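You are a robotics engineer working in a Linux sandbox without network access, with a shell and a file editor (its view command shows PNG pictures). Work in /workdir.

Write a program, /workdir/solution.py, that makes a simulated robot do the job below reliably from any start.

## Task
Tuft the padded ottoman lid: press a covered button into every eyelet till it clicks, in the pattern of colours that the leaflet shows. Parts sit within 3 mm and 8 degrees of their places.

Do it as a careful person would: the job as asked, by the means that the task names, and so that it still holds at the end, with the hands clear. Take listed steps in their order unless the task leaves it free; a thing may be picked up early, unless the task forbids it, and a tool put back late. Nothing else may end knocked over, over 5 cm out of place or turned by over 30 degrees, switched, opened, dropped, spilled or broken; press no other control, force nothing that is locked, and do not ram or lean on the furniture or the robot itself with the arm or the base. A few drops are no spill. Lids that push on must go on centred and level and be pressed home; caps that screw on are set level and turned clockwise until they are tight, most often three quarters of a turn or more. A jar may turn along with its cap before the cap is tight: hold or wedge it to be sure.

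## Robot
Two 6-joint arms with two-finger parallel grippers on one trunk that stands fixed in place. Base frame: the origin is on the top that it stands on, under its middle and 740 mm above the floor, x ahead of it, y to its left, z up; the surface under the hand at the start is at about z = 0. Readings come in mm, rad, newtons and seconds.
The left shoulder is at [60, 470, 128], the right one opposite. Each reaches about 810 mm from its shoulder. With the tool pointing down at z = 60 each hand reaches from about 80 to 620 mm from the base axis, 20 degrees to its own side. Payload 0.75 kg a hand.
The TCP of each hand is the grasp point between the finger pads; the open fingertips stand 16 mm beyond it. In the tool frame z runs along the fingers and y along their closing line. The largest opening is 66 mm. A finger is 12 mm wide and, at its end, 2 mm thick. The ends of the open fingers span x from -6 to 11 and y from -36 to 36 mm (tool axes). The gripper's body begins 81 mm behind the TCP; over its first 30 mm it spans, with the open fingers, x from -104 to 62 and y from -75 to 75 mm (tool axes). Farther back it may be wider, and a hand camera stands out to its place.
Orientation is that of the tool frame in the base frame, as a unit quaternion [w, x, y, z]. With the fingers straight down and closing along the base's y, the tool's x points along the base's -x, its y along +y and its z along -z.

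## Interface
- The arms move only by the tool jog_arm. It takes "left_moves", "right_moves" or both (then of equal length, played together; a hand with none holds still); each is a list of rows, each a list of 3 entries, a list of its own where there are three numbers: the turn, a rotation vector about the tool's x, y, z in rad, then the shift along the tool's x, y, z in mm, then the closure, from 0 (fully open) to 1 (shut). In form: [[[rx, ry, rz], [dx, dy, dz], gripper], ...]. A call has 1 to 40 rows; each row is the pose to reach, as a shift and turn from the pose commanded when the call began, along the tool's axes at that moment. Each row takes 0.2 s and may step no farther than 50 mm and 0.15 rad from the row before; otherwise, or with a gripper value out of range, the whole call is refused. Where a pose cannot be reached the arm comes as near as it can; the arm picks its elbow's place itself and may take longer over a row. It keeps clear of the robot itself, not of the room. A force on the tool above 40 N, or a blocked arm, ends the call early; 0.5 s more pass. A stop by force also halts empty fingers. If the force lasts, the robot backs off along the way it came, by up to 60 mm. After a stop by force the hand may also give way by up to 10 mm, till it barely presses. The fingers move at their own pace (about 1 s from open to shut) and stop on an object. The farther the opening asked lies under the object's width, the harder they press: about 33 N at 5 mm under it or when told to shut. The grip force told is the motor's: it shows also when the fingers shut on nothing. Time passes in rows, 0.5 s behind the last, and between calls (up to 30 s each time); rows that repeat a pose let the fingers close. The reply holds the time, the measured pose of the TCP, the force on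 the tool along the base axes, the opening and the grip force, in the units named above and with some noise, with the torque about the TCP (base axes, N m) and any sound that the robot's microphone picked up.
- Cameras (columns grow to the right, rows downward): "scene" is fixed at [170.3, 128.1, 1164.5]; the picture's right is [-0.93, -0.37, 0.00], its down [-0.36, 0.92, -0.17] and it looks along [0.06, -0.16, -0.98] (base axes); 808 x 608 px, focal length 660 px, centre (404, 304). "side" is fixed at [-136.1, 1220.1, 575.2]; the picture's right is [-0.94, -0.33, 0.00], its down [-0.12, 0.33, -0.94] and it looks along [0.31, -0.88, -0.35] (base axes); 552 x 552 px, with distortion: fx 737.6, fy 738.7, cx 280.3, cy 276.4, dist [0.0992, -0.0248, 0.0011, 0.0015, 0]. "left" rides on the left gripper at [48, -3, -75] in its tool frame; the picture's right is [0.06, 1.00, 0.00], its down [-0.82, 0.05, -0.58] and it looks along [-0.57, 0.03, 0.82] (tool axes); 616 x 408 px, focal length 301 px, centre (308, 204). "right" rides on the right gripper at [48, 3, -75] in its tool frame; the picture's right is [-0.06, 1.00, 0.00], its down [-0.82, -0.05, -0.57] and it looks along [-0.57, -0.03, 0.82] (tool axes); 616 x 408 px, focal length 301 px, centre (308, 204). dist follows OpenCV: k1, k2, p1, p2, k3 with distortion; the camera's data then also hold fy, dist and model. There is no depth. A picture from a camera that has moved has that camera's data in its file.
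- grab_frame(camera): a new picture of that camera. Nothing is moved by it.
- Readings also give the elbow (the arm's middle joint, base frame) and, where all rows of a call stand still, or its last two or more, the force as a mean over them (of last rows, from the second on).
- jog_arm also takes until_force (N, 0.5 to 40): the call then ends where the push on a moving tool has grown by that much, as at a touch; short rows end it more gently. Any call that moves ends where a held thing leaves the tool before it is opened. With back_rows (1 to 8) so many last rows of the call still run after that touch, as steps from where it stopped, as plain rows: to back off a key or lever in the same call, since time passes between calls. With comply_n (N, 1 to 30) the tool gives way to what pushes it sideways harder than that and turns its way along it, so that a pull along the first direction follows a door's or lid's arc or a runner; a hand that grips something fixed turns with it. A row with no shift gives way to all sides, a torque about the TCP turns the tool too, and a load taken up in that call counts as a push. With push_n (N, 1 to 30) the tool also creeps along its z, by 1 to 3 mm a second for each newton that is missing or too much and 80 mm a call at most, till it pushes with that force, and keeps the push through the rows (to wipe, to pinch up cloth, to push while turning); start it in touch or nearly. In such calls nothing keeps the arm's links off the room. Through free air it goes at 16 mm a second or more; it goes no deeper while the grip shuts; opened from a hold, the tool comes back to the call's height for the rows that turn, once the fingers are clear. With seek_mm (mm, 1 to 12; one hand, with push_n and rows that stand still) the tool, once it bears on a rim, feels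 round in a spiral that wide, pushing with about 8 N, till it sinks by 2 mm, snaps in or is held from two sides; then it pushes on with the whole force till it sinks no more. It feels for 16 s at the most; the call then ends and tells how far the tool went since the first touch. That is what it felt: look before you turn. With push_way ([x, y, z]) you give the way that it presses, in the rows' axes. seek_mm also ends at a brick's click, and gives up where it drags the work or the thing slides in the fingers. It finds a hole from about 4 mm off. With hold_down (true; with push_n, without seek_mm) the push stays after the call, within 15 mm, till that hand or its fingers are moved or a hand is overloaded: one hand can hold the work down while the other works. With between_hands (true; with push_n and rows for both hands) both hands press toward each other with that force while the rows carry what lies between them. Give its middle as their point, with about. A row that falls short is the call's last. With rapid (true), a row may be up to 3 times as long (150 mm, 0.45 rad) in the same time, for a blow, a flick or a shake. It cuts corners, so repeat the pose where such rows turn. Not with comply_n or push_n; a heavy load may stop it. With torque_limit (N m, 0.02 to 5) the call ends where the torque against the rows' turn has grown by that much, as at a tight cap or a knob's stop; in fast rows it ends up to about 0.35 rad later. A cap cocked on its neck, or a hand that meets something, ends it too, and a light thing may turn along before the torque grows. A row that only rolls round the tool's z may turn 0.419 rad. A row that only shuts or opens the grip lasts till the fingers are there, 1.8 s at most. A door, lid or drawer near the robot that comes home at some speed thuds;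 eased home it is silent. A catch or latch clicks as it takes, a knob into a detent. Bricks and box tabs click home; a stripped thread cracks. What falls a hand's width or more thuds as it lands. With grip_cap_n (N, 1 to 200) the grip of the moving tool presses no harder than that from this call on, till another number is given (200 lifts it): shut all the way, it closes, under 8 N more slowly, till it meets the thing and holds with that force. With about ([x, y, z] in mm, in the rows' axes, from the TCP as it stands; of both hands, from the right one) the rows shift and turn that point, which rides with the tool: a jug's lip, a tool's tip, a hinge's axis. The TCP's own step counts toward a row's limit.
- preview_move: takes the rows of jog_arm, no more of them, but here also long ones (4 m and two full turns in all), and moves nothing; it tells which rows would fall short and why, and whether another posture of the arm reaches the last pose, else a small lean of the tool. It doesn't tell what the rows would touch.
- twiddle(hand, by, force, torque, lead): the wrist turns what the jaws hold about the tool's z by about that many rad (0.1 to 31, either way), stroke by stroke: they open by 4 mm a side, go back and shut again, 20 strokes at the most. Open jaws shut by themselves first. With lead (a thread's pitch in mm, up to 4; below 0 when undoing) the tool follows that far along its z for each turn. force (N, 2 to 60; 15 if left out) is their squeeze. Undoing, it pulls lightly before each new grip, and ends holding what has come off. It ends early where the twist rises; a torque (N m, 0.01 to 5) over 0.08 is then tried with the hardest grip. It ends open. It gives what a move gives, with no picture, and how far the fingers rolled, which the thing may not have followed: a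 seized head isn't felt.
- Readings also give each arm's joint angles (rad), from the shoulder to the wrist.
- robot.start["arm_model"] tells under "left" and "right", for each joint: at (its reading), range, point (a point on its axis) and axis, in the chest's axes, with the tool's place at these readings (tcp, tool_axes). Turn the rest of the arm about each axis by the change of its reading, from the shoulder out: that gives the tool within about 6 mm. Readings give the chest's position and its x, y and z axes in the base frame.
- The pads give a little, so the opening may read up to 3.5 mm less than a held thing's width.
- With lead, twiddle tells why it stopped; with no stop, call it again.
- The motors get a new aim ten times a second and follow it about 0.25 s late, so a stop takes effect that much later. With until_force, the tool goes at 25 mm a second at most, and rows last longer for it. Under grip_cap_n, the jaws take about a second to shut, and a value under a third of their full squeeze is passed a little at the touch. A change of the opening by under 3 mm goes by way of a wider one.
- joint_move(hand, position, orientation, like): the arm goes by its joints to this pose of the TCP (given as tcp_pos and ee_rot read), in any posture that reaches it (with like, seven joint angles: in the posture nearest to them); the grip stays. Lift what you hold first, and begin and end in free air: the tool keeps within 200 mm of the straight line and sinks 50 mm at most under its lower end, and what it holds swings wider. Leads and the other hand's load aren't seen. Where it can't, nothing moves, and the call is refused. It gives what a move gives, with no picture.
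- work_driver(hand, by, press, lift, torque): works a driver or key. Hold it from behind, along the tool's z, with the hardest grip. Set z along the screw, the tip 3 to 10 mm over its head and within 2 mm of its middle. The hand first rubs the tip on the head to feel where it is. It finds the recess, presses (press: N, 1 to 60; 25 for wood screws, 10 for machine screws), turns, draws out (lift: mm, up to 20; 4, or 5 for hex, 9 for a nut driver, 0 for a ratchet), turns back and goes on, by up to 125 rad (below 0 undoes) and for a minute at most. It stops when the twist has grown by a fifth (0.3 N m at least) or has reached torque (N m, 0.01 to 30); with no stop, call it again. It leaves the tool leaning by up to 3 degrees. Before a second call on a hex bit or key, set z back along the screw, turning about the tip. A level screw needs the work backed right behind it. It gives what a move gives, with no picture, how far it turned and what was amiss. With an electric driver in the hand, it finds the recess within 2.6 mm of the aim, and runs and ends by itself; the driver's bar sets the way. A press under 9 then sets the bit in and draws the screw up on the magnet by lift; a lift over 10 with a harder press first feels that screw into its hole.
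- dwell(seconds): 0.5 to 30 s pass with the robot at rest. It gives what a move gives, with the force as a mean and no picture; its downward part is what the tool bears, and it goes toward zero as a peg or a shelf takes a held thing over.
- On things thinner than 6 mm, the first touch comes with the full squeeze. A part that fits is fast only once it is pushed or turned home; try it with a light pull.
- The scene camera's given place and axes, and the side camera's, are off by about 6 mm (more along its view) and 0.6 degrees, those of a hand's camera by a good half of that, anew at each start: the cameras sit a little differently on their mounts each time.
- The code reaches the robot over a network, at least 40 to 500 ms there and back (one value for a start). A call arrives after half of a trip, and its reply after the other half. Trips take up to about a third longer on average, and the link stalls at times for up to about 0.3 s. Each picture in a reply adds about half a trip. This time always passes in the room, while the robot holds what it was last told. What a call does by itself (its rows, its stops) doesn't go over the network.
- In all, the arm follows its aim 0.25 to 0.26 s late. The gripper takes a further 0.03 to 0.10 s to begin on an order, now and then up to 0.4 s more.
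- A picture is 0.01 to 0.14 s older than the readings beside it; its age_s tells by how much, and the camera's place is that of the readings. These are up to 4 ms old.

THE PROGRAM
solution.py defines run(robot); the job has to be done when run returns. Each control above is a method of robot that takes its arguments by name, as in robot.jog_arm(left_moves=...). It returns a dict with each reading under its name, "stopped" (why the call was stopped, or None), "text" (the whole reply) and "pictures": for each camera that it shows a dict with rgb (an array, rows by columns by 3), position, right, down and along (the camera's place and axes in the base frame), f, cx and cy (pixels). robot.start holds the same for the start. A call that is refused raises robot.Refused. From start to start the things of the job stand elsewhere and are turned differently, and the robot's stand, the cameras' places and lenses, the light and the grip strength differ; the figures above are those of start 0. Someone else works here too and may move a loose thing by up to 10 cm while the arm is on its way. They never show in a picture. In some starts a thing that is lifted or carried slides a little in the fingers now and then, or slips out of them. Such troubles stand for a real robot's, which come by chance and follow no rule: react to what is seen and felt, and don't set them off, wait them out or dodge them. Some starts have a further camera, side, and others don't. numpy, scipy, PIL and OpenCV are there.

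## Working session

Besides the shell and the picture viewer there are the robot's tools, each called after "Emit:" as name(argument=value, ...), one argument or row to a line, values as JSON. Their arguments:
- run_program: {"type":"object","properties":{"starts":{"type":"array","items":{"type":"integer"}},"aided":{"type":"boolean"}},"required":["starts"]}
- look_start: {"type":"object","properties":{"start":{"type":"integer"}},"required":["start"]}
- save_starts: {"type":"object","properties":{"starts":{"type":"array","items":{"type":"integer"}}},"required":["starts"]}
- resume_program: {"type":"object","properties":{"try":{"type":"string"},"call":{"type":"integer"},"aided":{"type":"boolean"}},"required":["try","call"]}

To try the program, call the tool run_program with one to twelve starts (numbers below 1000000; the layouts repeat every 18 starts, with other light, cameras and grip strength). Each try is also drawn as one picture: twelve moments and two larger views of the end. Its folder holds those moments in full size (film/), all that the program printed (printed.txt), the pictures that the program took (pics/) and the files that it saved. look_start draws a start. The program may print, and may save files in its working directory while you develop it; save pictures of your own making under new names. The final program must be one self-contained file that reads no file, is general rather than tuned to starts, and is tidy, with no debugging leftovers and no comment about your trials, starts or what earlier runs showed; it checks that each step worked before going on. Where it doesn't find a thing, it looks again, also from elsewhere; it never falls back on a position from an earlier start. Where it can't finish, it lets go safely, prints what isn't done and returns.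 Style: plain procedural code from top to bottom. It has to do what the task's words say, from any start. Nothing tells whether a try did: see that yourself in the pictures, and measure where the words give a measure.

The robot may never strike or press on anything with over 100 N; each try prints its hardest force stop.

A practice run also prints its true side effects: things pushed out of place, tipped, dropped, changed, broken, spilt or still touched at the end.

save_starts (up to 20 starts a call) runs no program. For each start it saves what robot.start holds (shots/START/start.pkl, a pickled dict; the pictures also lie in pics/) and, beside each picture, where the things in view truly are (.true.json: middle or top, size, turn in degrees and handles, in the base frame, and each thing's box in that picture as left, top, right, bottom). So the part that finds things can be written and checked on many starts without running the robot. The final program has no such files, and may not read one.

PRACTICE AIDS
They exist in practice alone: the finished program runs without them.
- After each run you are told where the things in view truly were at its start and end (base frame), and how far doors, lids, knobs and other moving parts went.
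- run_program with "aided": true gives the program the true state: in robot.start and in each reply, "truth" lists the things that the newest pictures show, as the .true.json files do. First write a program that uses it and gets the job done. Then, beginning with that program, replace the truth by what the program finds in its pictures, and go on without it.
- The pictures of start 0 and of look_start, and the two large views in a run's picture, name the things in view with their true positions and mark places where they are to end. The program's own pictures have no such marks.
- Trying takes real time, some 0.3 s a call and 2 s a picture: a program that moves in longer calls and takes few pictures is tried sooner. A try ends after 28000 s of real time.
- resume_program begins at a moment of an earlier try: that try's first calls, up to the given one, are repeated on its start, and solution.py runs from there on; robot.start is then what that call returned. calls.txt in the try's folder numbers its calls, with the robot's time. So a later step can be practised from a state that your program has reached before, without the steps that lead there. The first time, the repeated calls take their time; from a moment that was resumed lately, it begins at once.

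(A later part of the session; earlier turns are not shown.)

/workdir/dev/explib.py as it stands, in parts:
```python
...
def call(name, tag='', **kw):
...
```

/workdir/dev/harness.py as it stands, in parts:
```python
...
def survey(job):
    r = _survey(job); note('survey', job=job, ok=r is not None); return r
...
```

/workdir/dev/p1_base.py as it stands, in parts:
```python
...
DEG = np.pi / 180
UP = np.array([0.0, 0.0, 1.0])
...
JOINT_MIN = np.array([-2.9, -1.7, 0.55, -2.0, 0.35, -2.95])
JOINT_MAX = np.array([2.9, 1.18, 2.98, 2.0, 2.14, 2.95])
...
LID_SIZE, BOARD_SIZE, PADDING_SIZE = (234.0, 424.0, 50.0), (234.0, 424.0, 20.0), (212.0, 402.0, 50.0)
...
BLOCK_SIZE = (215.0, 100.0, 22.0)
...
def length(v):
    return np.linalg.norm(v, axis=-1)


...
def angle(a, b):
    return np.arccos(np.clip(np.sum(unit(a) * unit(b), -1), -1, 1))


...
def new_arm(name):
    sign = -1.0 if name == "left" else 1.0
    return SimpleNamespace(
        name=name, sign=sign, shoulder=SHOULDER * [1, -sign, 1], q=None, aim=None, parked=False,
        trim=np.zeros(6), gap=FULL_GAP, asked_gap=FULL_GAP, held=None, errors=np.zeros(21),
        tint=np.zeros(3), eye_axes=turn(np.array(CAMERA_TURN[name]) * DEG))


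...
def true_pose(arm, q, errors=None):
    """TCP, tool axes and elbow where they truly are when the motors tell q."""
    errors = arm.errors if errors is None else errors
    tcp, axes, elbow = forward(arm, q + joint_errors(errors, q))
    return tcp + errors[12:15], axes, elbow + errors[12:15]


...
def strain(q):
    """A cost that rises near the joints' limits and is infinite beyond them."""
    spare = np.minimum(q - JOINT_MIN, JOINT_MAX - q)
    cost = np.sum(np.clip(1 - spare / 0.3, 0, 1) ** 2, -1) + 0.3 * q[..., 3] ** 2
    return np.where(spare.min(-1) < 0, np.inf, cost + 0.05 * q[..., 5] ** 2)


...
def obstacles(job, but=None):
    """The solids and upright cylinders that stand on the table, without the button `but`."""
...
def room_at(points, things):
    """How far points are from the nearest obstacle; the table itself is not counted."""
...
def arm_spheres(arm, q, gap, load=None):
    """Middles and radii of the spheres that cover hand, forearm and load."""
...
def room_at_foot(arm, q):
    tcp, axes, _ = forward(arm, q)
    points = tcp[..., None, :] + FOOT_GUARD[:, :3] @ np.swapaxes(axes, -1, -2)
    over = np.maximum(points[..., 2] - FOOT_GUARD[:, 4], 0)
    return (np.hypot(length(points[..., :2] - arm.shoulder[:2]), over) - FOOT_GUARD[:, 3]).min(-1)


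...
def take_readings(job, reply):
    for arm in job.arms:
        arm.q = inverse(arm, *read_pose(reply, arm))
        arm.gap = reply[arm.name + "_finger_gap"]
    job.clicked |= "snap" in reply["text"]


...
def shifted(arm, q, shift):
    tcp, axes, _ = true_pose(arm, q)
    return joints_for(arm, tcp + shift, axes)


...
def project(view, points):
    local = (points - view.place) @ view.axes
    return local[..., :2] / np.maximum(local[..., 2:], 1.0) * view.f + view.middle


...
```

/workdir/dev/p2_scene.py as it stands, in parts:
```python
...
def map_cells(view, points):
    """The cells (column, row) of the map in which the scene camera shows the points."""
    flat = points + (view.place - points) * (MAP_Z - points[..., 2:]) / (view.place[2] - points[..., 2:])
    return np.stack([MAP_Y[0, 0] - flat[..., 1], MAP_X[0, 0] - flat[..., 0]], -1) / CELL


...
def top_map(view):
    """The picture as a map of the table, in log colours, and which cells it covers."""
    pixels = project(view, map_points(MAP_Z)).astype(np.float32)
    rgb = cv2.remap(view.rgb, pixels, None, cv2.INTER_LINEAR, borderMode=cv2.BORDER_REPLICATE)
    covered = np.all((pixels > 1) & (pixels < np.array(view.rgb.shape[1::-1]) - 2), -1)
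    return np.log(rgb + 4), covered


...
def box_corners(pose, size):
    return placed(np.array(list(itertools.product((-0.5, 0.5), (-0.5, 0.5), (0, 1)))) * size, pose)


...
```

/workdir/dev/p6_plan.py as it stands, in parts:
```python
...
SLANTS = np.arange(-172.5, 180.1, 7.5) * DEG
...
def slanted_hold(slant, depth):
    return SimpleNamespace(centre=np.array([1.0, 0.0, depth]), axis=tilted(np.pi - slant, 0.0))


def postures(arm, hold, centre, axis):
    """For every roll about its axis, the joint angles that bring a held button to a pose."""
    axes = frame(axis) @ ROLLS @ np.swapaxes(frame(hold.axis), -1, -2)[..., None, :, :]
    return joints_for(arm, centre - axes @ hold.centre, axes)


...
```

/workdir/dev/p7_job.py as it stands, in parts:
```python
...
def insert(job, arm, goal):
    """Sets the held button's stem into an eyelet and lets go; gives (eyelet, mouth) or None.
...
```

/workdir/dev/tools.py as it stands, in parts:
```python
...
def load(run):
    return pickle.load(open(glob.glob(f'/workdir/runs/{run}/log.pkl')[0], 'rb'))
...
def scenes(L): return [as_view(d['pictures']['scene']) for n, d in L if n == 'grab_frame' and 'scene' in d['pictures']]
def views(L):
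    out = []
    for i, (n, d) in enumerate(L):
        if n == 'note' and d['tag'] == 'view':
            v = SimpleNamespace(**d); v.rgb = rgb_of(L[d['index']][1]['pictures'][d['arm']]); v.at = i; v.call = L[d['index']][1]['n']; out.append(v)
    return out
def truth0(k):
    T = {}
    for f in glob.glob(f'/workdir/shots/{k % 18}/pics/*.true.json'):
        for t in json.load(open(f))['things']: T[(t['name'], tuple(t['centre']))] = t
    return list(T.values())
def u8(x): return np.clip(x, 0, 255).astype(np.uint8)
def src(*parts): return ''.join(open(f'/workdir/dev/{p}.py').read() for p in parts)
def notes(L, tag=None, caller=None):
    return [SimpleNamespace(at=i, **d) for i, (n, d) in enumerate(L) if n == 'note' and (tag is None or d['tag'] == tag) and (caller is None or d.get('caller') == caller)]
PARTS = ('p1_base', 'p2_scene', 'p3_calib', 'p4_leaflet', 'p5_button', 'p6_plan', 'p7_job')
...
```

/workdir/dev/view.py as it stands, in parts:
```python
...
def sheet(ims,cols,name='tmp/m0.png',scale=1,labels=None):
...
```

```bash
cd /workdir && python3 tmp/v9.py 013_start10 361 && sed -n '/^ 361/,/^ 370/p' runs/013_start10/trace.txt | cut -c1-170; python3 - <<'E'
import sys; sys.path.insert(0,'/workdir/dev')
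from tools import *
for t in truth0(10):
    if t['name']!='covered button' and 'eyelet' not in t['name']: print(t['name'],t['centre'],t.get('size'),t.get('turn'))
E
```

```text
361 [(array([  7., 357.,   0.]), array([12., 42., 25.])), (array([  30., -646.,    0.]), array([26., 24., 25.])), (array([183., 556.,   0.]), array([20., 24., 25.])), (array([ 248., -682.,    0.]), array([42., 12., 25.])), (array([260., 480.,   0.]), array([32., 30., 25.])), (array([335., 480.,   0.]), array([30., 30., 25.])), (array([327., 671.,   0.]), array([150., 228., 270.])), (array([625., 636.,   0.]), array([204., 296., 270.]))]
 361  767 ---- work_on white [418. 244.  22.] score 1.12 loose 2 seated 11
 363  776 inspect True left white [420.4 242.3  13.7] t57 y147
 366  782 line_up True [ 1.   0.4 -0. ]
 367  783    !! move descend stopped in row 5 (left hand): touch's line, as far along as the tool got
 368  785    !! move descend stopped in row 4 (left hand): touch's line, as far along as the tool got
 368  785 descend 19.5 [0.9 4.7]
 369  786 pick False left [ 1.  0. 12.] s30 y0.00 gap 35 cost 4.9 direct True -> 35.3
 370  786 ---- work_on white [190. 320.  22.] score 0.92 loose 1 seated 11
padded ottoman lid [345.0, 0.0, 25.0] [424.0, 234.0, 50.0] None
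button block [345.0, 305.0, 11.0] [100.0, 215.0, 22.0] None
button block [252.0, -340.0, 11.0] [100.0, 215.0, 22.0] None
```

View /workdir/tmp/m0.png

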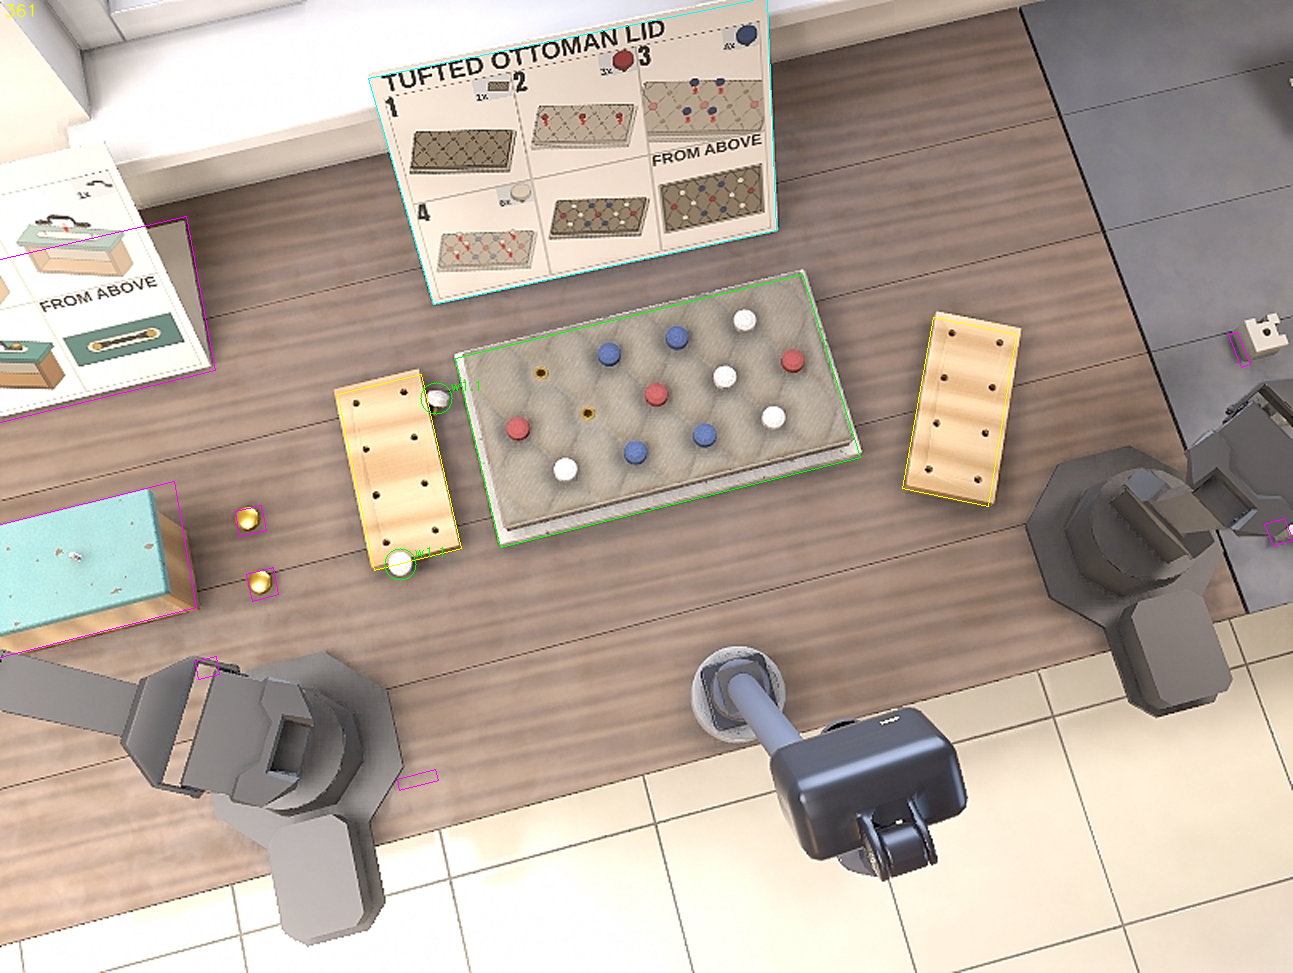

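```bash
cd /workdir && cat > tmp/v15.py <<'E'
# hand pictures with blocks/lid drawn: v15.py RUN call...
import sys; sys.path.insert(0,'/workdir/dev')
from tools import *
exec(src(*PARTS))
L=load(sys.argv[1]); V=views(L); N=notes(L,'survey'); ims=[]; lab=[]
for n in map(int,sys.argv[2:]):
    v=[v for v in V if v.call<=n][-1]; job=[s for s in N if s.n<=n][-1].job
    im=cv2.resize(u8(255*(v.rgb/255)**.8),None,fx=1.1,fy=1.1,interpolation=cv2.INTER_CUBIC)
    def P(p): return np.round((project(v,p)+.5)*1.1-.5).astype(np.int32)
    for pose,size,col in [(job.lid,BOARD_SIZE,(0,255,0)),(job.lid,PADDING_SIZE,(0,255,0))]+[(b,BLOCK_SIZE,(255,0,255)) for b in job.blocks]:
        c=box_corners(pose,np.array(size))[1::2][[0,1,3,2,0]]
        pts=np.vstack([np.linspace(a,b,40) for a,b in zip(c,c[1:])])
        for p,pp in zip(pts,P(pts)):
            if (p-v.place)@v.axes[:,2]>10: cv2.circle(im,tuple(pp.tolist()),1,col,-1)
    ims.append(im); lab.append('%d %s'%(v.call,v.caller))
print([b*[1,1,1/DEG] for b in job.blocks], job.lid*[1,1,1/DEG])
sheet(ims,2,'tmp/m0.png',1,lab)
E
python3 tmp/v15.py 013_start10 363 365 391 393
```

```text
[array([ 259.67, -340.09,  -27.12]), array([351.28, 306.45,   0.  ])] [351.16   1.4    0.09]
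```

View /workdir/tmp/m0.png

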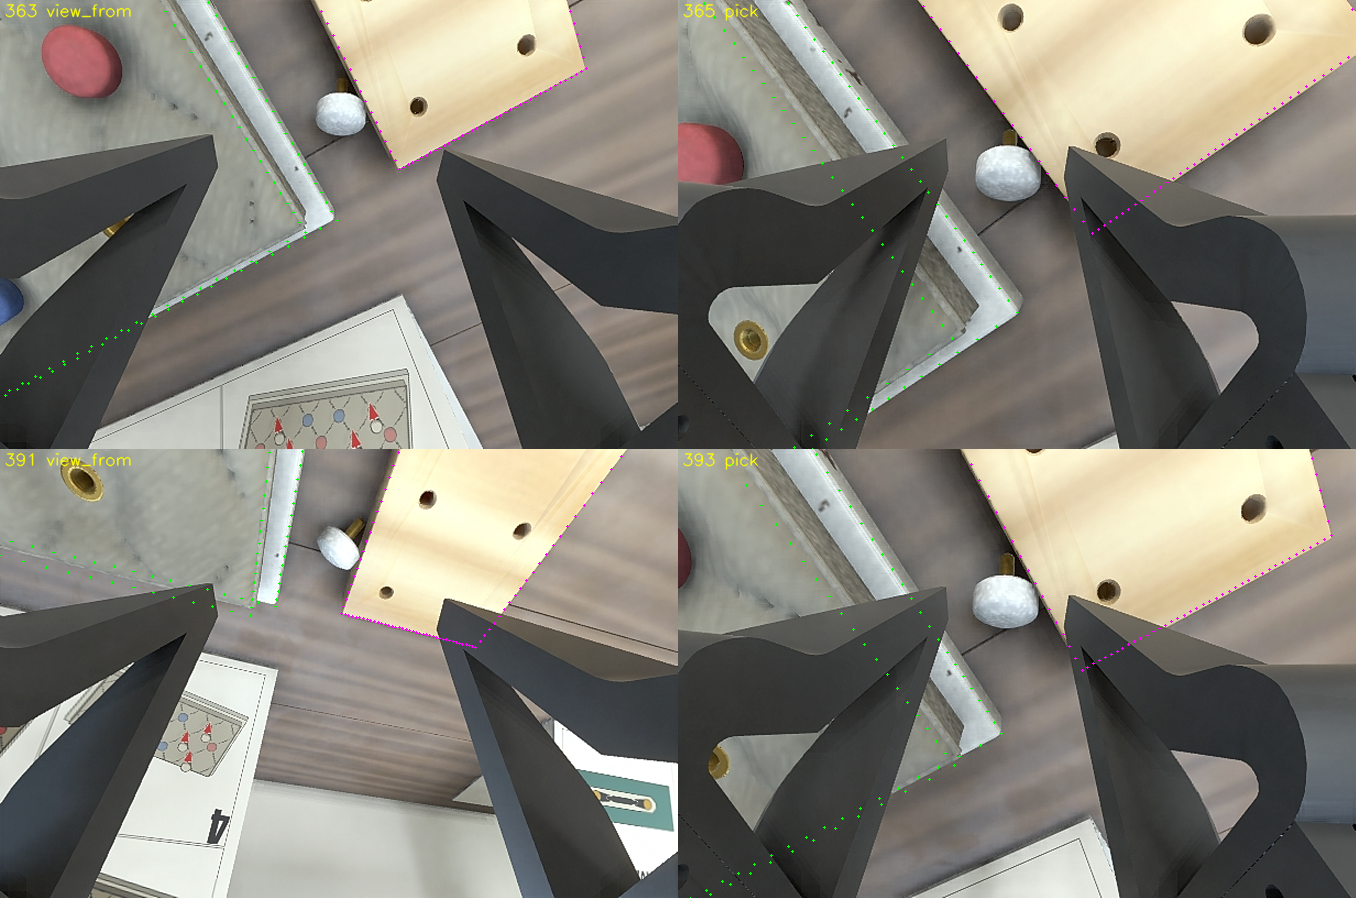

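```bash
cd /workdir && python3 tmp/tr.py 013_start1 013_start5 | cut -c1-110 | awk 'NR%1==0' | head -70; python3 tmp/v9.py 013_start5 150; cat tmp/t18.py
```

```text
== 013_start1
 calibrate True [333.1 -62.1  -0.3] read_pattern wbbwrwrwrwbbw
49 r [ 136 -298  22] Ir:t0 d0 m22 Pr23 m23 H4 d1 d7 PRESS
74 r [134 300 22] Il:t0 Pl23!F(46.0)
84 r [380 190 22] Il:t0 d-1 m15 Pl15 m16 H8 d0 d7 PRESS
108 r [ 52 296 22] Il:t178
115 r [ 52 296 22] Il:t176
122 r [ 52 296 22] Il:t178
129 r [ 52 296 22] Il:t177
136 r [ 52 296 22] Il:t178
143 r [ 52 296 22] Il:t177
148 r [ 52 296 22] Il:t178
155 r [ 52 296 22] Il:t176
162 r [ 52 296 22] Il:t178
169 b [282 380 22] Il:t0 d0 m22 Pl23 m22 H2 d0 d8 PRESS
192 b [ 200 -464  22] Ir:t0 d0 m38 Pr38 m39 H1 d0 d7 PRESS
218 b [ 154 -384  22] Ir:t0 d-1 m-30 Pr-30X LAY m-29 d4
236 b [ 536 -416  22] Ir:t60 d0 m29 Pr30 m29 H11 d1 d7 PRESS
260 b [ 216 -344  22] Ir:t0 d0 m21 Pr23 m23 H10 d0 d8 PRESS
286 w [522 282 22] Il:t0 d-1 m22 Pl23 m22 H12 d0 d8 PRESS
311 w [360 382 22] Il:t0 d0 m22 Pl23 m21 H3 d0 d8 PRESS
336 w [ 356 -468  22] Ir:t0 d-1 m22 Pr23 m23 m23 H9 d1 d7 PRESS
362 w [212 348 22] Il:t0 d-1 m23 Pl23 m22 H7 d7 m27 H7 d0 d8 PRESS
392 w [ 48 -150  22] Ir:t0 d0 m23 Pr23 m23 H0 d0 d7 PRESS
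417 w [166 224 22] Il:t1 d-1 m30 Pl30 m30 mouthF m29 mouthF m30 mouthF m30 H5 d0 d9 d15 PRESS
453 r [ 52 296 22] Il:t176
460 r [ 52 296 22] Il:t179
467 r [ 52 296 22] Il:t177
474 r [ 52 296 22] Il:t178
481 r [ 52 296 22] Il:t177
488 r [ 52 296 22] Il:t178
== 013_start5
 calibrate True [344.8   1.4   0.1] read_pattern wbbwrwrwrwbbw
49 r [196 362 22] Il:t168 d-1 m134 Pl135X LAY m134 d3
66 r [ 90 122 22] Ir:t94 d0 m61 Pl60X LAY m60 d4
86 r [140 60 22] Ir:t59 d1 m29 Pl30 m29 H6 d0 d7 PRESS
114 r [372 400 22] Il:t1 Pl23!F(46.2)
120 r [ 282 -404  22] Ir:t0 d-1 m22 Pr23 m22 H4 d3 d8 PRESS
148 r [426 416 22] Il:t179 d1 mF Pl172X LAY mF d0
168 r [ 92 120 22] Il:t95 d0 m79 Pl75X LAY m79 d3
188 r [140 156 22] Il:t57 d0 m23 Pl23 m23 H8 d2 d8 PRESS
214 b [ 202 -406  22] Ir:t0 d0 m23 Pr23 m23 H1 d2 d8 PRESS
239 b [166 250 22] Il:t0 d-1 m20 Pl23 m20 H2 d6 d4 d8 PRESS
265 b [ 182 -276  22] Ir:t0 d0 m21 Pr23 m21 H10 d3 d8 PRESS
291 b [ 100 -172  22] tF tF IF
292 b [ 100 -172  22] tF tF IF
293 b [ 100 -172  22] tF Il:t0 d1 m22 Pl23 m21 H11 d2 d7 PRESS
320 w [398 244 22] Il:t0 d-1 m16 Pl15 m16 H3 d1 d7 PRESS
346 w [110 -78 22] Il:t0 d1 m20 Pl23 m20 H5 d2 d8 PRESS
372 w [302 424 22] Il:t0 d0 m22 Pl23 m22 H12 d1 d8 PRESS
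398 w [ 392 -414  22] Ir:t0 d1 m22 Pr23 m22 H0 d1 d8 PRESS
422 w [560 280 22] Il:t1
427 w [560 280 22] Il:t0
432 w [ 368.3 -184  57 ] IF
439 w [408 230 22] IF
447 w [259.1 44.2 57 ] IF
455 w [259.1 -33.8 57 ] IF
464 w [508 304 22] tF Il:t3 d-1 m47 Pl45 m48 H9 d0 d9 PRESS SEARCH [230. 182.  22.]
496 w [230 182 22] Il:t105 Pl75X!F(45.9) SEARCH [232. 182.  22.]
514 w [232 182 22] IF SEARCH [232.  -8.  22.]
528 w [232 -8 22] IF SEARCH [254.1 185.7  57. ]
545 w [254.1 185.7 57 ] IF SEARCH [240. 210.  22.]
561 w [240 210 22] IF SEARCH [384. 214.  22.]
579 w [384 214 22] IF
586 w [560 280 22] IF SEARCH [384. 214.  22.]
597 w [384 214 22] IF SEARCH [230. 182.  22.]
612 w [230 182 22] IF SEARCH [564. 286.  22.]
632 w [564 286 22] IF SEARCH [232.  22.  22.]
662 w [232 22 22] Il:t101 d18 Pr75X!F(45.9) SEARCH [230.  20.  22.]
714 w [230 20 22] IF SEARCH [ 232. -174.   22.]
148 [(array([253., 482.,   0.]), array([32., 32., 25.])), (array([262., 670.,   0.]), array([138., 234., 270.])), (array([328., 482.,   0.]), array([32., 32., 25.])), (array([490., 405.,   0.]), array([ 20., 160., 270.])), (array([ 716., -180.,    0.]), array([ 12., 276., 270.])), (array([616., 551.,   0.]), array([210., 470., 270.]))]
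import sys; sys.path.insert(0,'/workdir/dev')
from tools import *
DBG={}
def debug(**k): DBG.update(k)
exec(src('p1_base','p2_scene','p3_calib','p4_leaflet','p5_button','p6_plan','p7_job'))
def make_job(k):
    L=load('00[78]_start%d'%k); v=scenes(L)[-1]
    r=[d for n,d in L if n in('jog_arm','joint_move')][-1]
    job=SimpleNamespace(robot=None,arms=[new_arm("left"),new_arm("right")],scene=None,lid=None,pattern=[dict(w='white',b='blue',r='red')[c] for c in 'wbbwrwrwrwbbw'],loose=[],seated=np.zeros(13,bool),clicked=False,empty_places=[],hard_places=[],tried_grasps=[])
    take_readings(job,r)
    global take_picture
    take_picture=lambda job,name: v
    survey(job); return job
if __name__=='__main__':
  for k in map(int,sys.argv[1:]):
    job=make_job(k); T=[t for t in truth0(k) if t['name']=='covered button']; t0=time.time()
    lid=[t for t in truth0(k) if 'lid' in t['name']][0]; off=np.r_[job.lid[:2]-lid['centre'][:2],0]
    out=[]
    while job.loose:
        b=next(filter(None,(next_button(job,c) for c in ("red","blue","white")))); t=min(T,key=lambda t:length(b.centre-t['centre'])); goal=plan_goal(job,b)
        if t['tilt']<20:
            b.centre[2]=t['centre'][2]+6.7
            g=plan_grasp(job,b,goal,job.arms); out.append('%s:'%b.colour[0]+(g and '%s%.0f/%.0f%s'%(g.arm.name[0],np.arctan2(g.hold.axis[0],g.hold.axis[2])/DEG,g.cost,'' if g.direct else 'X') or 'NONE(%d,%d)'%tuple(b.centre[:2])))
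            if g and g.direct:
                c=[over_eyelet(job,g.arm,g.hold,e)[1].min() for e in goal.eyelets]+goal.extra; job.seated[goal.eyelets[c.argmin()]]=True
            else: job.seated[goal.eyelets[goal.extra.argmin()]]=True
        else:
            s=[]
            for yaw in np.arange(0,360,45)*DEG:
                b.axis=tilted(t['tilt']*DEG,yaw); b.centre[2]=resting_height(b.axis)
                g=plan_grasp(job,b,goal,job.arms); s.append(g and '%.0f%s'%(np.arctan2(g.hold.axis[0],g.hold.axis[2])/DEG,'' if g.direct else 'X') or '-')
            out.append('%s:T%d[%s]'%(b.colour[0],t['tilt'],' '.join(s))); job.seated[goal.eyelets[goal.extra.argmin()]]=True
        job.loose.remove(b) if False else None; job.loose=[x for x in job.loose if x is not b]
    print(k,' '.join(out),'%.0fs'%(time.time()-t0))
```

View /workdir/tmp/m0.png

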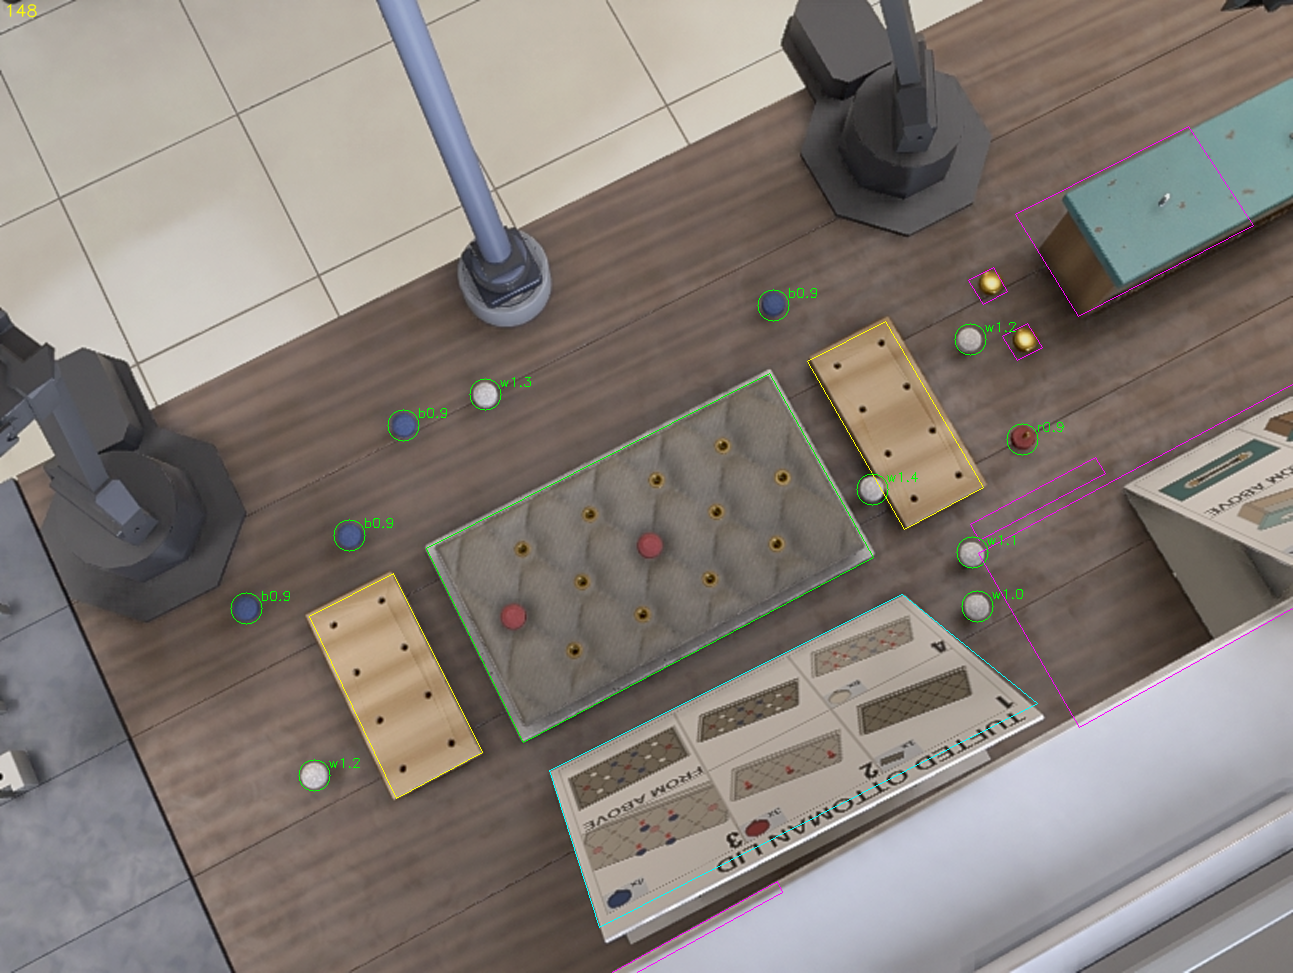

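```bash
cd /workdir && ls shots | tr '\n' ' '; ls runs | tr '\n' ' '; cat > tmp/t21.py <<'E'
# clutter masks over all layouts
import sys; sys.path.insert(0,'/workdir/dev')
from tools import *
exec(src(*PARTS))
def make_job(k):
    L=load('00[78]_start%d'%k); v=scenes(L)[-1]
    r=[d for n,d in L if n in('jog_arm','joint_move')][-1]
    job=SimpleNamespace(robot=None,arms=[new_arm("left"),new_arm("right")],scene=None,lid=None,pattern=[dict(w='white',b='blue',r='red')[c] for c in 'wbbwrwrwrwbbw'],loose=[],seated=np.zeros(13,bool),clicked=False,empty_places=[],hard_places=[],tried_grasps=[])
    take_readings(job,r)
    global take_picture
    take_picture=lambda job,name: v
    survey(job); return job,v
def draw(job,v):
    logs,cov=top_map(v); im=u8(255*((np.exp(logs)-4)/255).clip(0,1)**.8).copy()
    def C(p): return np.round(map_cells(v,p)).astype(np.int32)
    for pose,size in job.clutter:
        cv2.polylines(im,[cv2.convexHull(C(box_corners(pose,np.array(size))[0::2]))],True,(255,0,255) if size[2]>50 else (255,255,0),1)
    for b in job.loose: cv2.circle(im,tuple(C(b.centre).tolist()),10,(0,255,0),1)
    return im
if __name__=='__main__':
    ks=list(map(int,sys.argv[1:])); ims=[draw(*make_job(k)) for k in ks]
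    sheet(ims,3,'tmp/m0.png',.85,[str(k) for k in ks])
E
python3 tmp/t21.py $(seq 0 17)
```

```text
0 1 10 11 12 13 14 15 16 17 2 3 4 5 6 7 8 9 002_start0 003_start0 004_start1 005_start0 006_start0 007_start0 007_start1 007_start2 007_start3 007_start4 007_start5 007_start6 007_start7 007_start8 008_start10 008_start11 008_start12 008_start13 008_start14 008_start15 008_start16 008_start17 008_start9 009_start0 010_start3 011_start1 011_start13 012_start1 013_start0 013_start1 013_start10 013_start12 013_start13 013_start16 013_start2 013_start5 
```

View /workdir/tmp/m0.png

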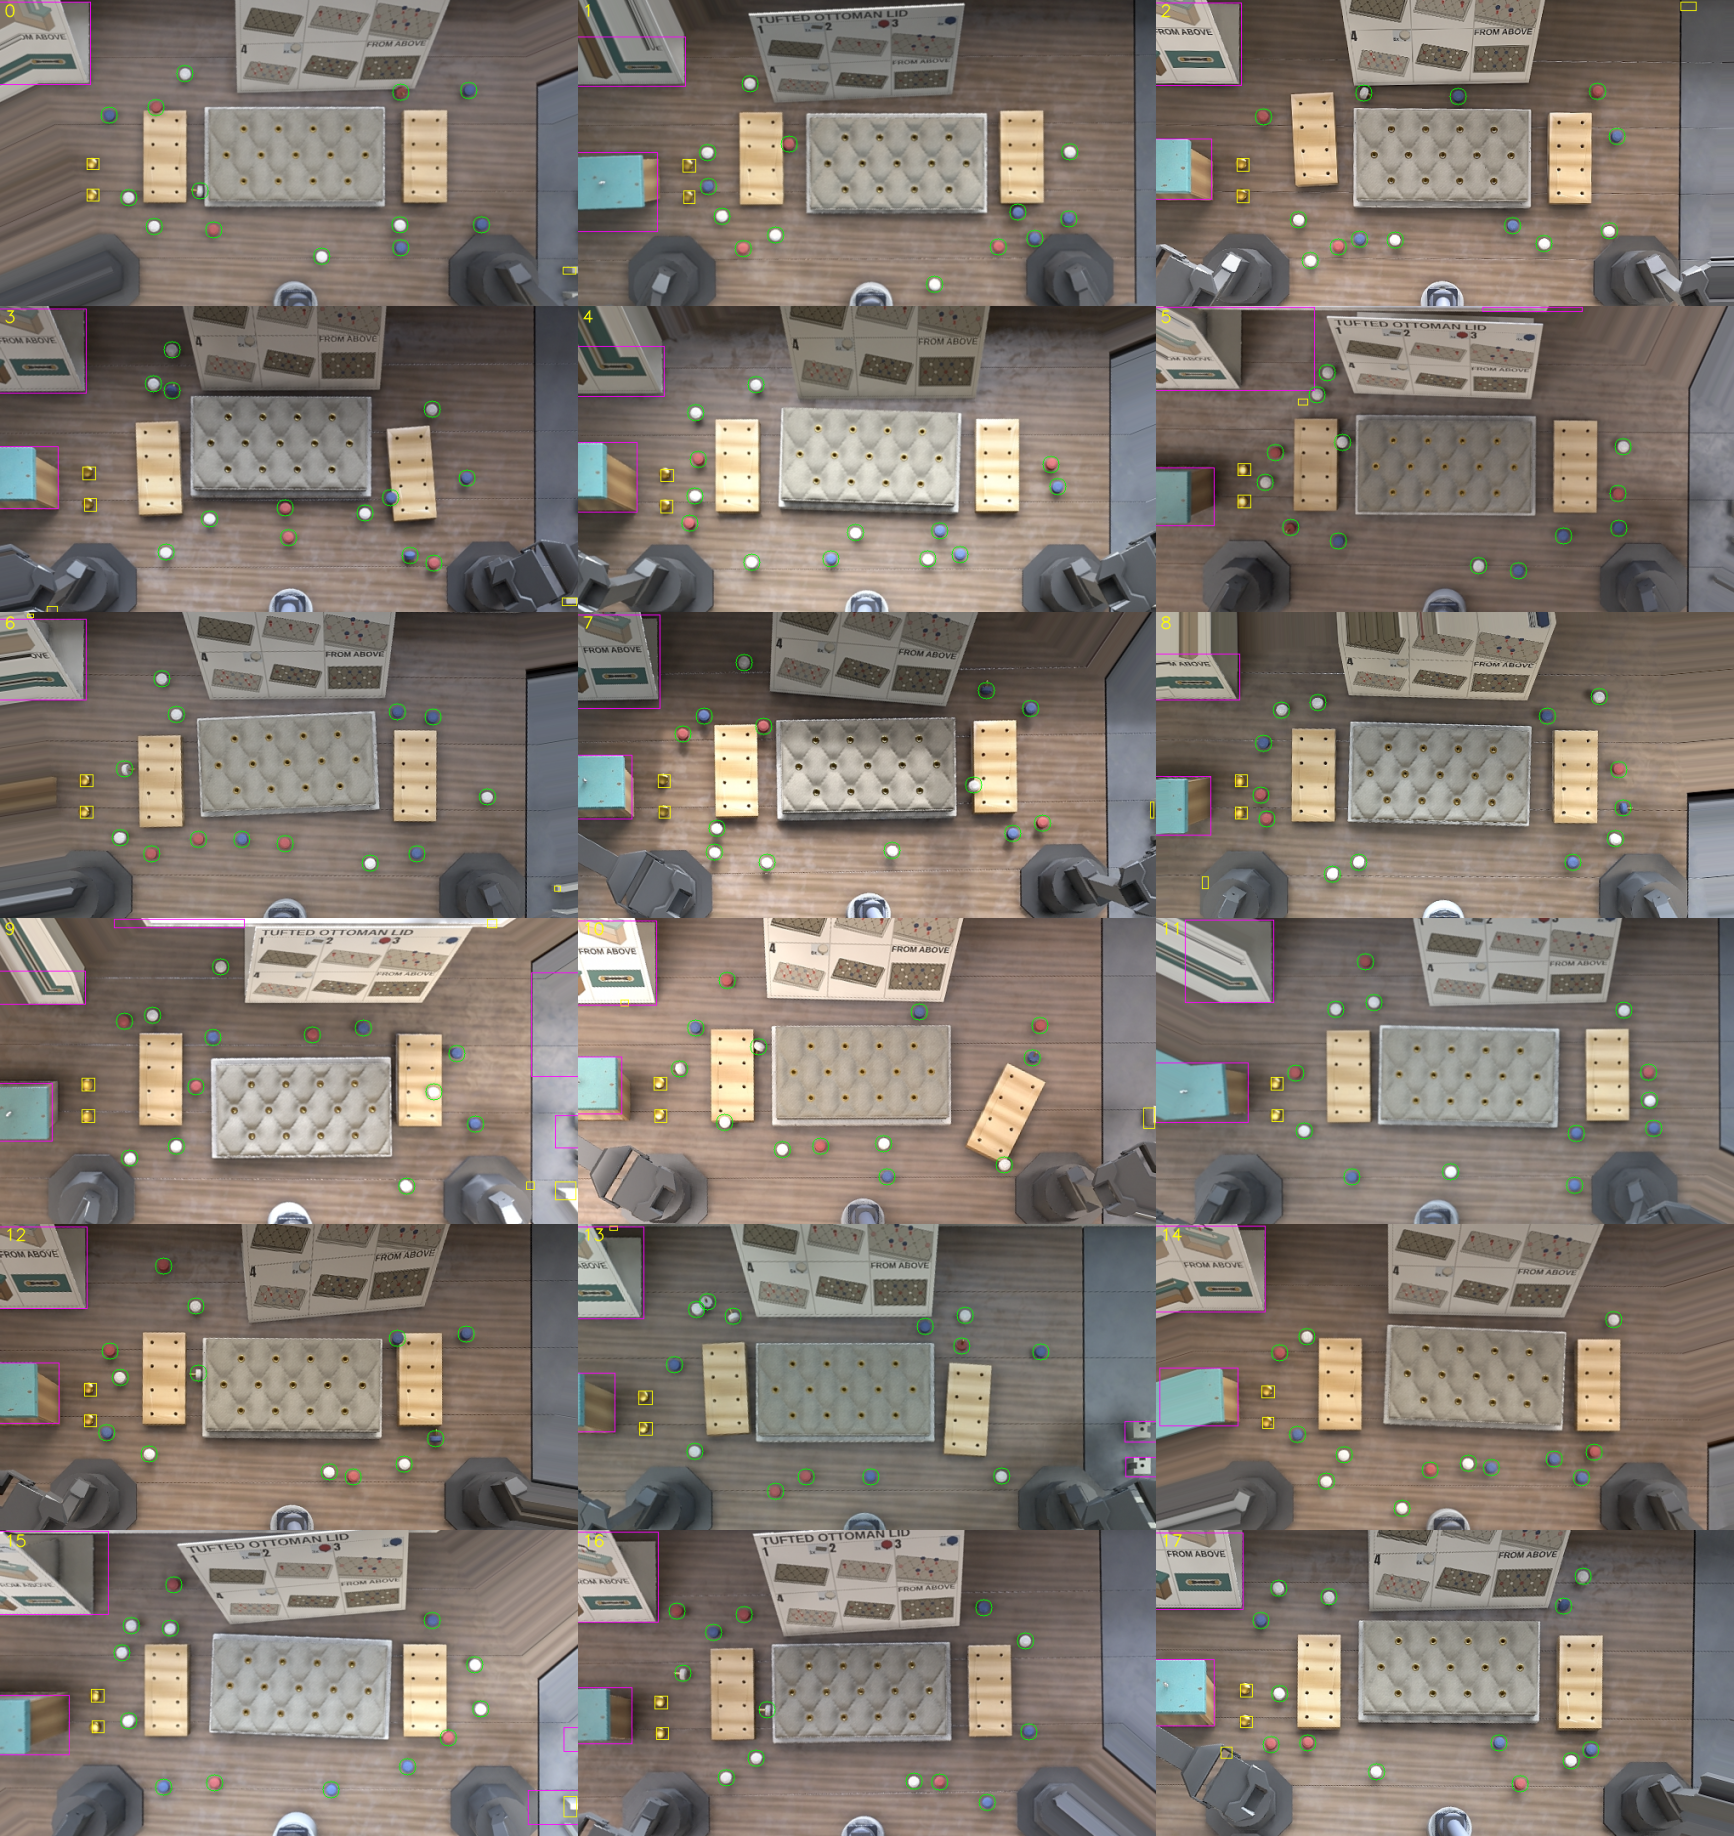

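```bash
cd /workdir && cat > tmp/t22.py <<'E'
import sys; sys.path.insert(0,'/workdir/dev')
from tools import *
exec(src(*PARTS))
L=load('013_start1'); W=[w for w in notes(L,'work_on') if w.n>108][0]; job=[s for s in notes(L,'survey') if s.n<=W.n][-1].job
print(W.button, [(np.round(p),s) for p,s in job.clutter], [b.centre.round() for b in job.loose])
b=min(job.loose,key=lambda b:length(b.centre-W.button['centre'])); b.centre=W.button['centre']; b.axis=W.button['axis']
arm=job.arms[0]; things=obstacles(job,b)
q=postures(arm,slanted_hold(SLANTS,12.),b.centre,b.axis)
axes=true_pose(arm,q)[1]; lean,skew=angle(axes[...,2],-UP),np.abs(axes[...,2,1])
ok=(lean<58*DEG)&(skew<.52); print(ok.sum(), np.isfinite(strain(q[ok])).sum(), np.isfinite(strain(shifted(arm,q[ok],40*UP))).sum())
qq=q[ok]; print((qq<JOINT_MIN).sum(0),(qq>JOINT_MAX).sum(0))
ok&=np.isfinite(strain(q)); 
for k,r in np.argwhere(ok)[:40]:
    pts,rad=arm_spheres(arm,q[k,r],46.)
    print(SLANTS[k]/DEG//1,r,q[k,r],'room %.0f floor %.0f foot %.0f'%((room_at(pts,things)-rad).min(),(pts[:,2]-rad).min(),room_at_foot(arm,q[k,r])), strain(shifted(arm,q[k,r],40*UP)).round(1))
E
python3 tmp/t22.py
```

```text
{'colour': 'red', 'score': np.float32(0.63485104), 'axis': array([-0.04, -0.  ,  1.  ]), 'centre': array([ 49.67, 300.19,  -7.83])} [(array([255., 432.,   0.]), array([28., 28., 25.])), (array([331., 431.,   0.]), array([30., 30., 25.])), (array([255., 647.,   0.]), array([212., 278., 270.])), (array([577., 604.,   0.]), array([114., 330., 270.]))] [array([522., 282.,  22.]), array([360., 382.,  22.]), array([ 356., -468.,   22.]), array([212., 348.,  22.]), array([  48., -150.,   22.]), array([166., 224.,  22.]), array([282., 380.,  22.]), array([ 200., -464.,   22.]), array([ 154., -384.,   22.]), array([ 216., -344.,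   22.]), array([ 52., 296.,  22.])]
370 301 320
[ 0  0  0  0  8 16] [ 6  0 34  0  0 20]
-173.0 0 [ 1.85 -0.23  2.68 -0.28  0.77  2.03] room 13 floor -13 foot -17 0.2
-173.0 1 [ 1.84 -0.21  2.66 -0.26  0.8   2.26] room 15 floor -13 foot -15 0.3
-173.0 2 [ 1.81 -0.19  2.64 -0.23  0.82  2.47] room 15 floor -13 foot -13 0.3
-173.0 3 [ 1.79 -0.18  2.63 -0.19  0.83  2.68] room 17 floor -13 foot -9 0.4
-173.0 4 [ 1.75 -0.17  2.62 -0.16  0.84  2.88] room 3 floor -13 foot -5 0.9
-173.0 7 [ 1.65 -0.17  2.61 -0.04  0.84 -2.8 ] room 2 floor -13 foot -1 0.7
-173.0 8 [ 1.62 -0.18  2.62 -0.    0.83 -2.6 ] room 14 floor -13 foot -6 0.3
-173.0 9 [ 1.59 -0.2   2.64  0.03  0.81 -2.39] room 18 floor -13 foot -11 0.3
-173.0 10 [ 1.57 -0.21  2.65  0.06  0.79 -2.17] room 16 floor -13 foot -15 0.2
-173.0 11 [ 1.55 -0.24  2.67  0.08  0.76 -1.95] room 13 floor -13 foot -18 0.2
-173.0 12 [ 1.54 -0.26  2.7   0.09  0.73 -1.7 ] room 13 floor -12 foot -19 0.1
-173.0 13 [ 1.55 -0.29  2.72  0.09  0.7  -1.44] room 6 floor -13 foot -19 0.1
-173.0 14 [ 1.56 -0.31  2.74  0.07  0.67 -1.15] room -1 floor -13 foot -18 0.1
-173.0 15 [ 1.59 -0.33  2.76  0.04  0.65 -0.84] room -3 floor -13 foot -15 0.0
-173.0 16 [ 1.63 -0.35  2.77 -0.01  0.63 -0.5 ] room -3 floor -13 foot -11 0.0
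-173.0 17 [ 1.67 -0.36  2.78 -0.08  0.62 -0.14] room -3 floor -13 foot -6 0.0
-173.0 18 [ 1.72 -0.36  2.78 -0.15  0.62  0.23] room -3 floor -14 foot -1 0.0
-173.0 19 [ 1.77 -0.35  2.77 -0.21  0.63  0.58] room -4 floor -14 foot -6 0.0
-173.0 20 [ 1.81 -0.33  2.76 -0.26  0.66  0.92] room -4 floor -13 foot -10 0.1
-173.0 21 [ 1.84 -0.31  2.74 -0.29  0.68  1.23] room -1 floor -13 foot -13 0.1
-173.0 22 [ 1.85 -0.28  2.72 -0.3   0.71  1.52] room 6 floor -13 foot -16 0.1
-173.0 23 [ 1.86 -0.25  2.7  -0.3   0.74  1.78] room 11 floor -13 foot -17 0.2
-165.0 0 [ 1.99 -0.17  2.66 -0.42  0.84  2.27] room 14 floor -13 foot -16 0.3
-165.0 1 [ 1.96 -0.13  2.62 -0.37  0.88  2.45] room 17 floor -13 foot -11 0.3
-165.0 2 [ 1.91 -0.1   2.58 -0.31  0.91  2.62] room 19 floor -14 foot -6 0.4
-165.0 3 [ 1.86 -0.08  2.56 -0.25  0.94  2.79] room 27 floor -14 foot -1 0.5
-165.0 4 [ 1.8  -0.07  2.54 -0.19  0.95  2.95] room 19 floor -14 foot 5 1.2
-165.0 7 [ 1.61 -0.07  2.53 -0.    0.95 -2.87] room 19 floor -14 foot 9 0.9
-165.0 8 [ 1.55 -0.09  2.55  0.06  0.93 -2.71] room 24 floor -14 foot 3 0.4
-165.0 9 [ 1.5  -0.11  2.58  0.12  0.9  -2.55] room 22 floor -14 foot -4 0.3
-165.0 10 [ 1.45 -0.15  2.61  0.18  0.86 -2.38] room 18 floor -13 foot -10 0.3
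-165.0 11 [ 1.41 -0.19  2.65  0.23  0.82 -2.2 ] room 15 floor -13 foot -16 0.2
-165.0 12 [ 1.38 -0.23  2.69  0.27  0.77 -2.  ] room 13 floor -13 foot -21 0.2
-165.0 13 [ 1.38 -0.28  2.74  0.3   0.71 -1.77] room 3 floor -13 foot -24 0.2
-165.0 14 [ 1.4  -0.34  2.78  0.3   0.65 -1.5 ] room -6 floor -13 foot -25 0.1
-165.0 15 [ 1.44 -0.39  2.82  0.26  0.59 -1.16] room -7 floor -14 foot -25 0.1
-165.0 16 [ 1.53 -0.43  2.85  0.16  0.53 -0.74] room -8 floor -14 foot -22 0.1
-165.0 17 [ 1.63 -0.45  2.86 -0.01  0.5  -0.23] room -9 floor -14 foot -18 0.1
-165.0 18 [ 1.75 -0.45  2.86 -0.22  0.5   0.32] room -9 floor -14 foot -13 0.1
-165.0 19 [ 1.86 -0.43  2.85 -0.38  0.55  0.82] room -9 floor -14 foot -17 0.1
```

Emit:
save_starts(
  starts=[198,199,200,201,202,203,204,205,206,207,208,209,210,211,212,213,214,215,221,239],
)

```text
shots/198: start.pkl, pics/000_scene.true.json, pics/000_right.true.json, pics/000_left.true.json, pics/000_side.true.json
shots/199: start.pkl, pics/000_scene.true.json, pics/000_right.true.json, pics/000_left.true.json, pics/000_side.true.json
shots/200: start.pkl, pics/000_scene.true.json, pics/000_right.true.json, pics/000_left.true.json, pics/000_side.true.json
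shots/201: start.pkl, pics/000_scene.true.json, pics/000_right.true.json, pics/000_left.true.json, pics/000_side.true.json
shots/202: start.pkl, pics/000_scene.true.json, pics/000_right.true.json, pics/000_left.true.json, pics/000_side.true.json
shots/203: start.pkl, pics/000_scene.true.json, pics/000_right.true.json, pics/000_left.true.json, pics/000_side.true.json
shots/204: start.pkl, pics/000_scene.true.json, pics/000_right.true.json, pics/000_left.true.json, pics/000_side.true.json
shots/205: start.pkl, pics/000_scene.true.json, pics/000_right.true.json, pics/000_left.true.json, pics/000_side.true.json
shots/206: start.pkl, pics/000_scene.true.json, pics/000_right.true.json, pics/000_left.true.json, pics/000_side.true.json
shots/207: start.pkl, pics/000_scene.true.json, pics/000_right.true.json, pics/000_left.true.json, pics/000_side.true.json
shots/208: start.pkl, pics/000_scene.true.json, pics/000_right.true.json, pics/000_left.true.json, pics/000_side.true.json
shots/209: start.pkl, pics/000_scene.true.json, pics/000_right.true.json, pics/000_left.true.json, pics/000_side.true.json
shots/210: start.pkl, pics/000_scene.true.json, pics/000_right.true.json, pics/000_left.true.json, pics/000_side.true.json
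shots/211: start.pkl, pics/000_scene.true.json, pics/000_right.true.json, pics/000_left.true.json, pics/000_side.true.json
shots/212: start.pkl, pics/000_scene.true.json, pics/000_right.true.json, pics/000_left.true.json, pics/000_side.true.json
shots/213: start.pkl, pics/000_scene.true.json, pics/000_right.true.json, pics/000_left.true.json, pics/000_side.true.json
shots/214: start.pkl, pics/000_scene.true.json, pics/000_right.true.json, pics/000_left.true.json, pics/000_side.true.json
shots/215: start.pkl, pics/000_scene.true.json, pics/000_right.true.json, pics/000_left.true.json, pics/000_side.true.json
shots/221: start.pkl, pics/000_scene.true.json, pics/000_right.true.json, pics/000_left.true.json, pics/000_side.true.json
shots/239: start.pkl, pics/000_scene.true.json, pics/000_right.true.json, pics/000_left.true.json, pics/000_side.true.json
```

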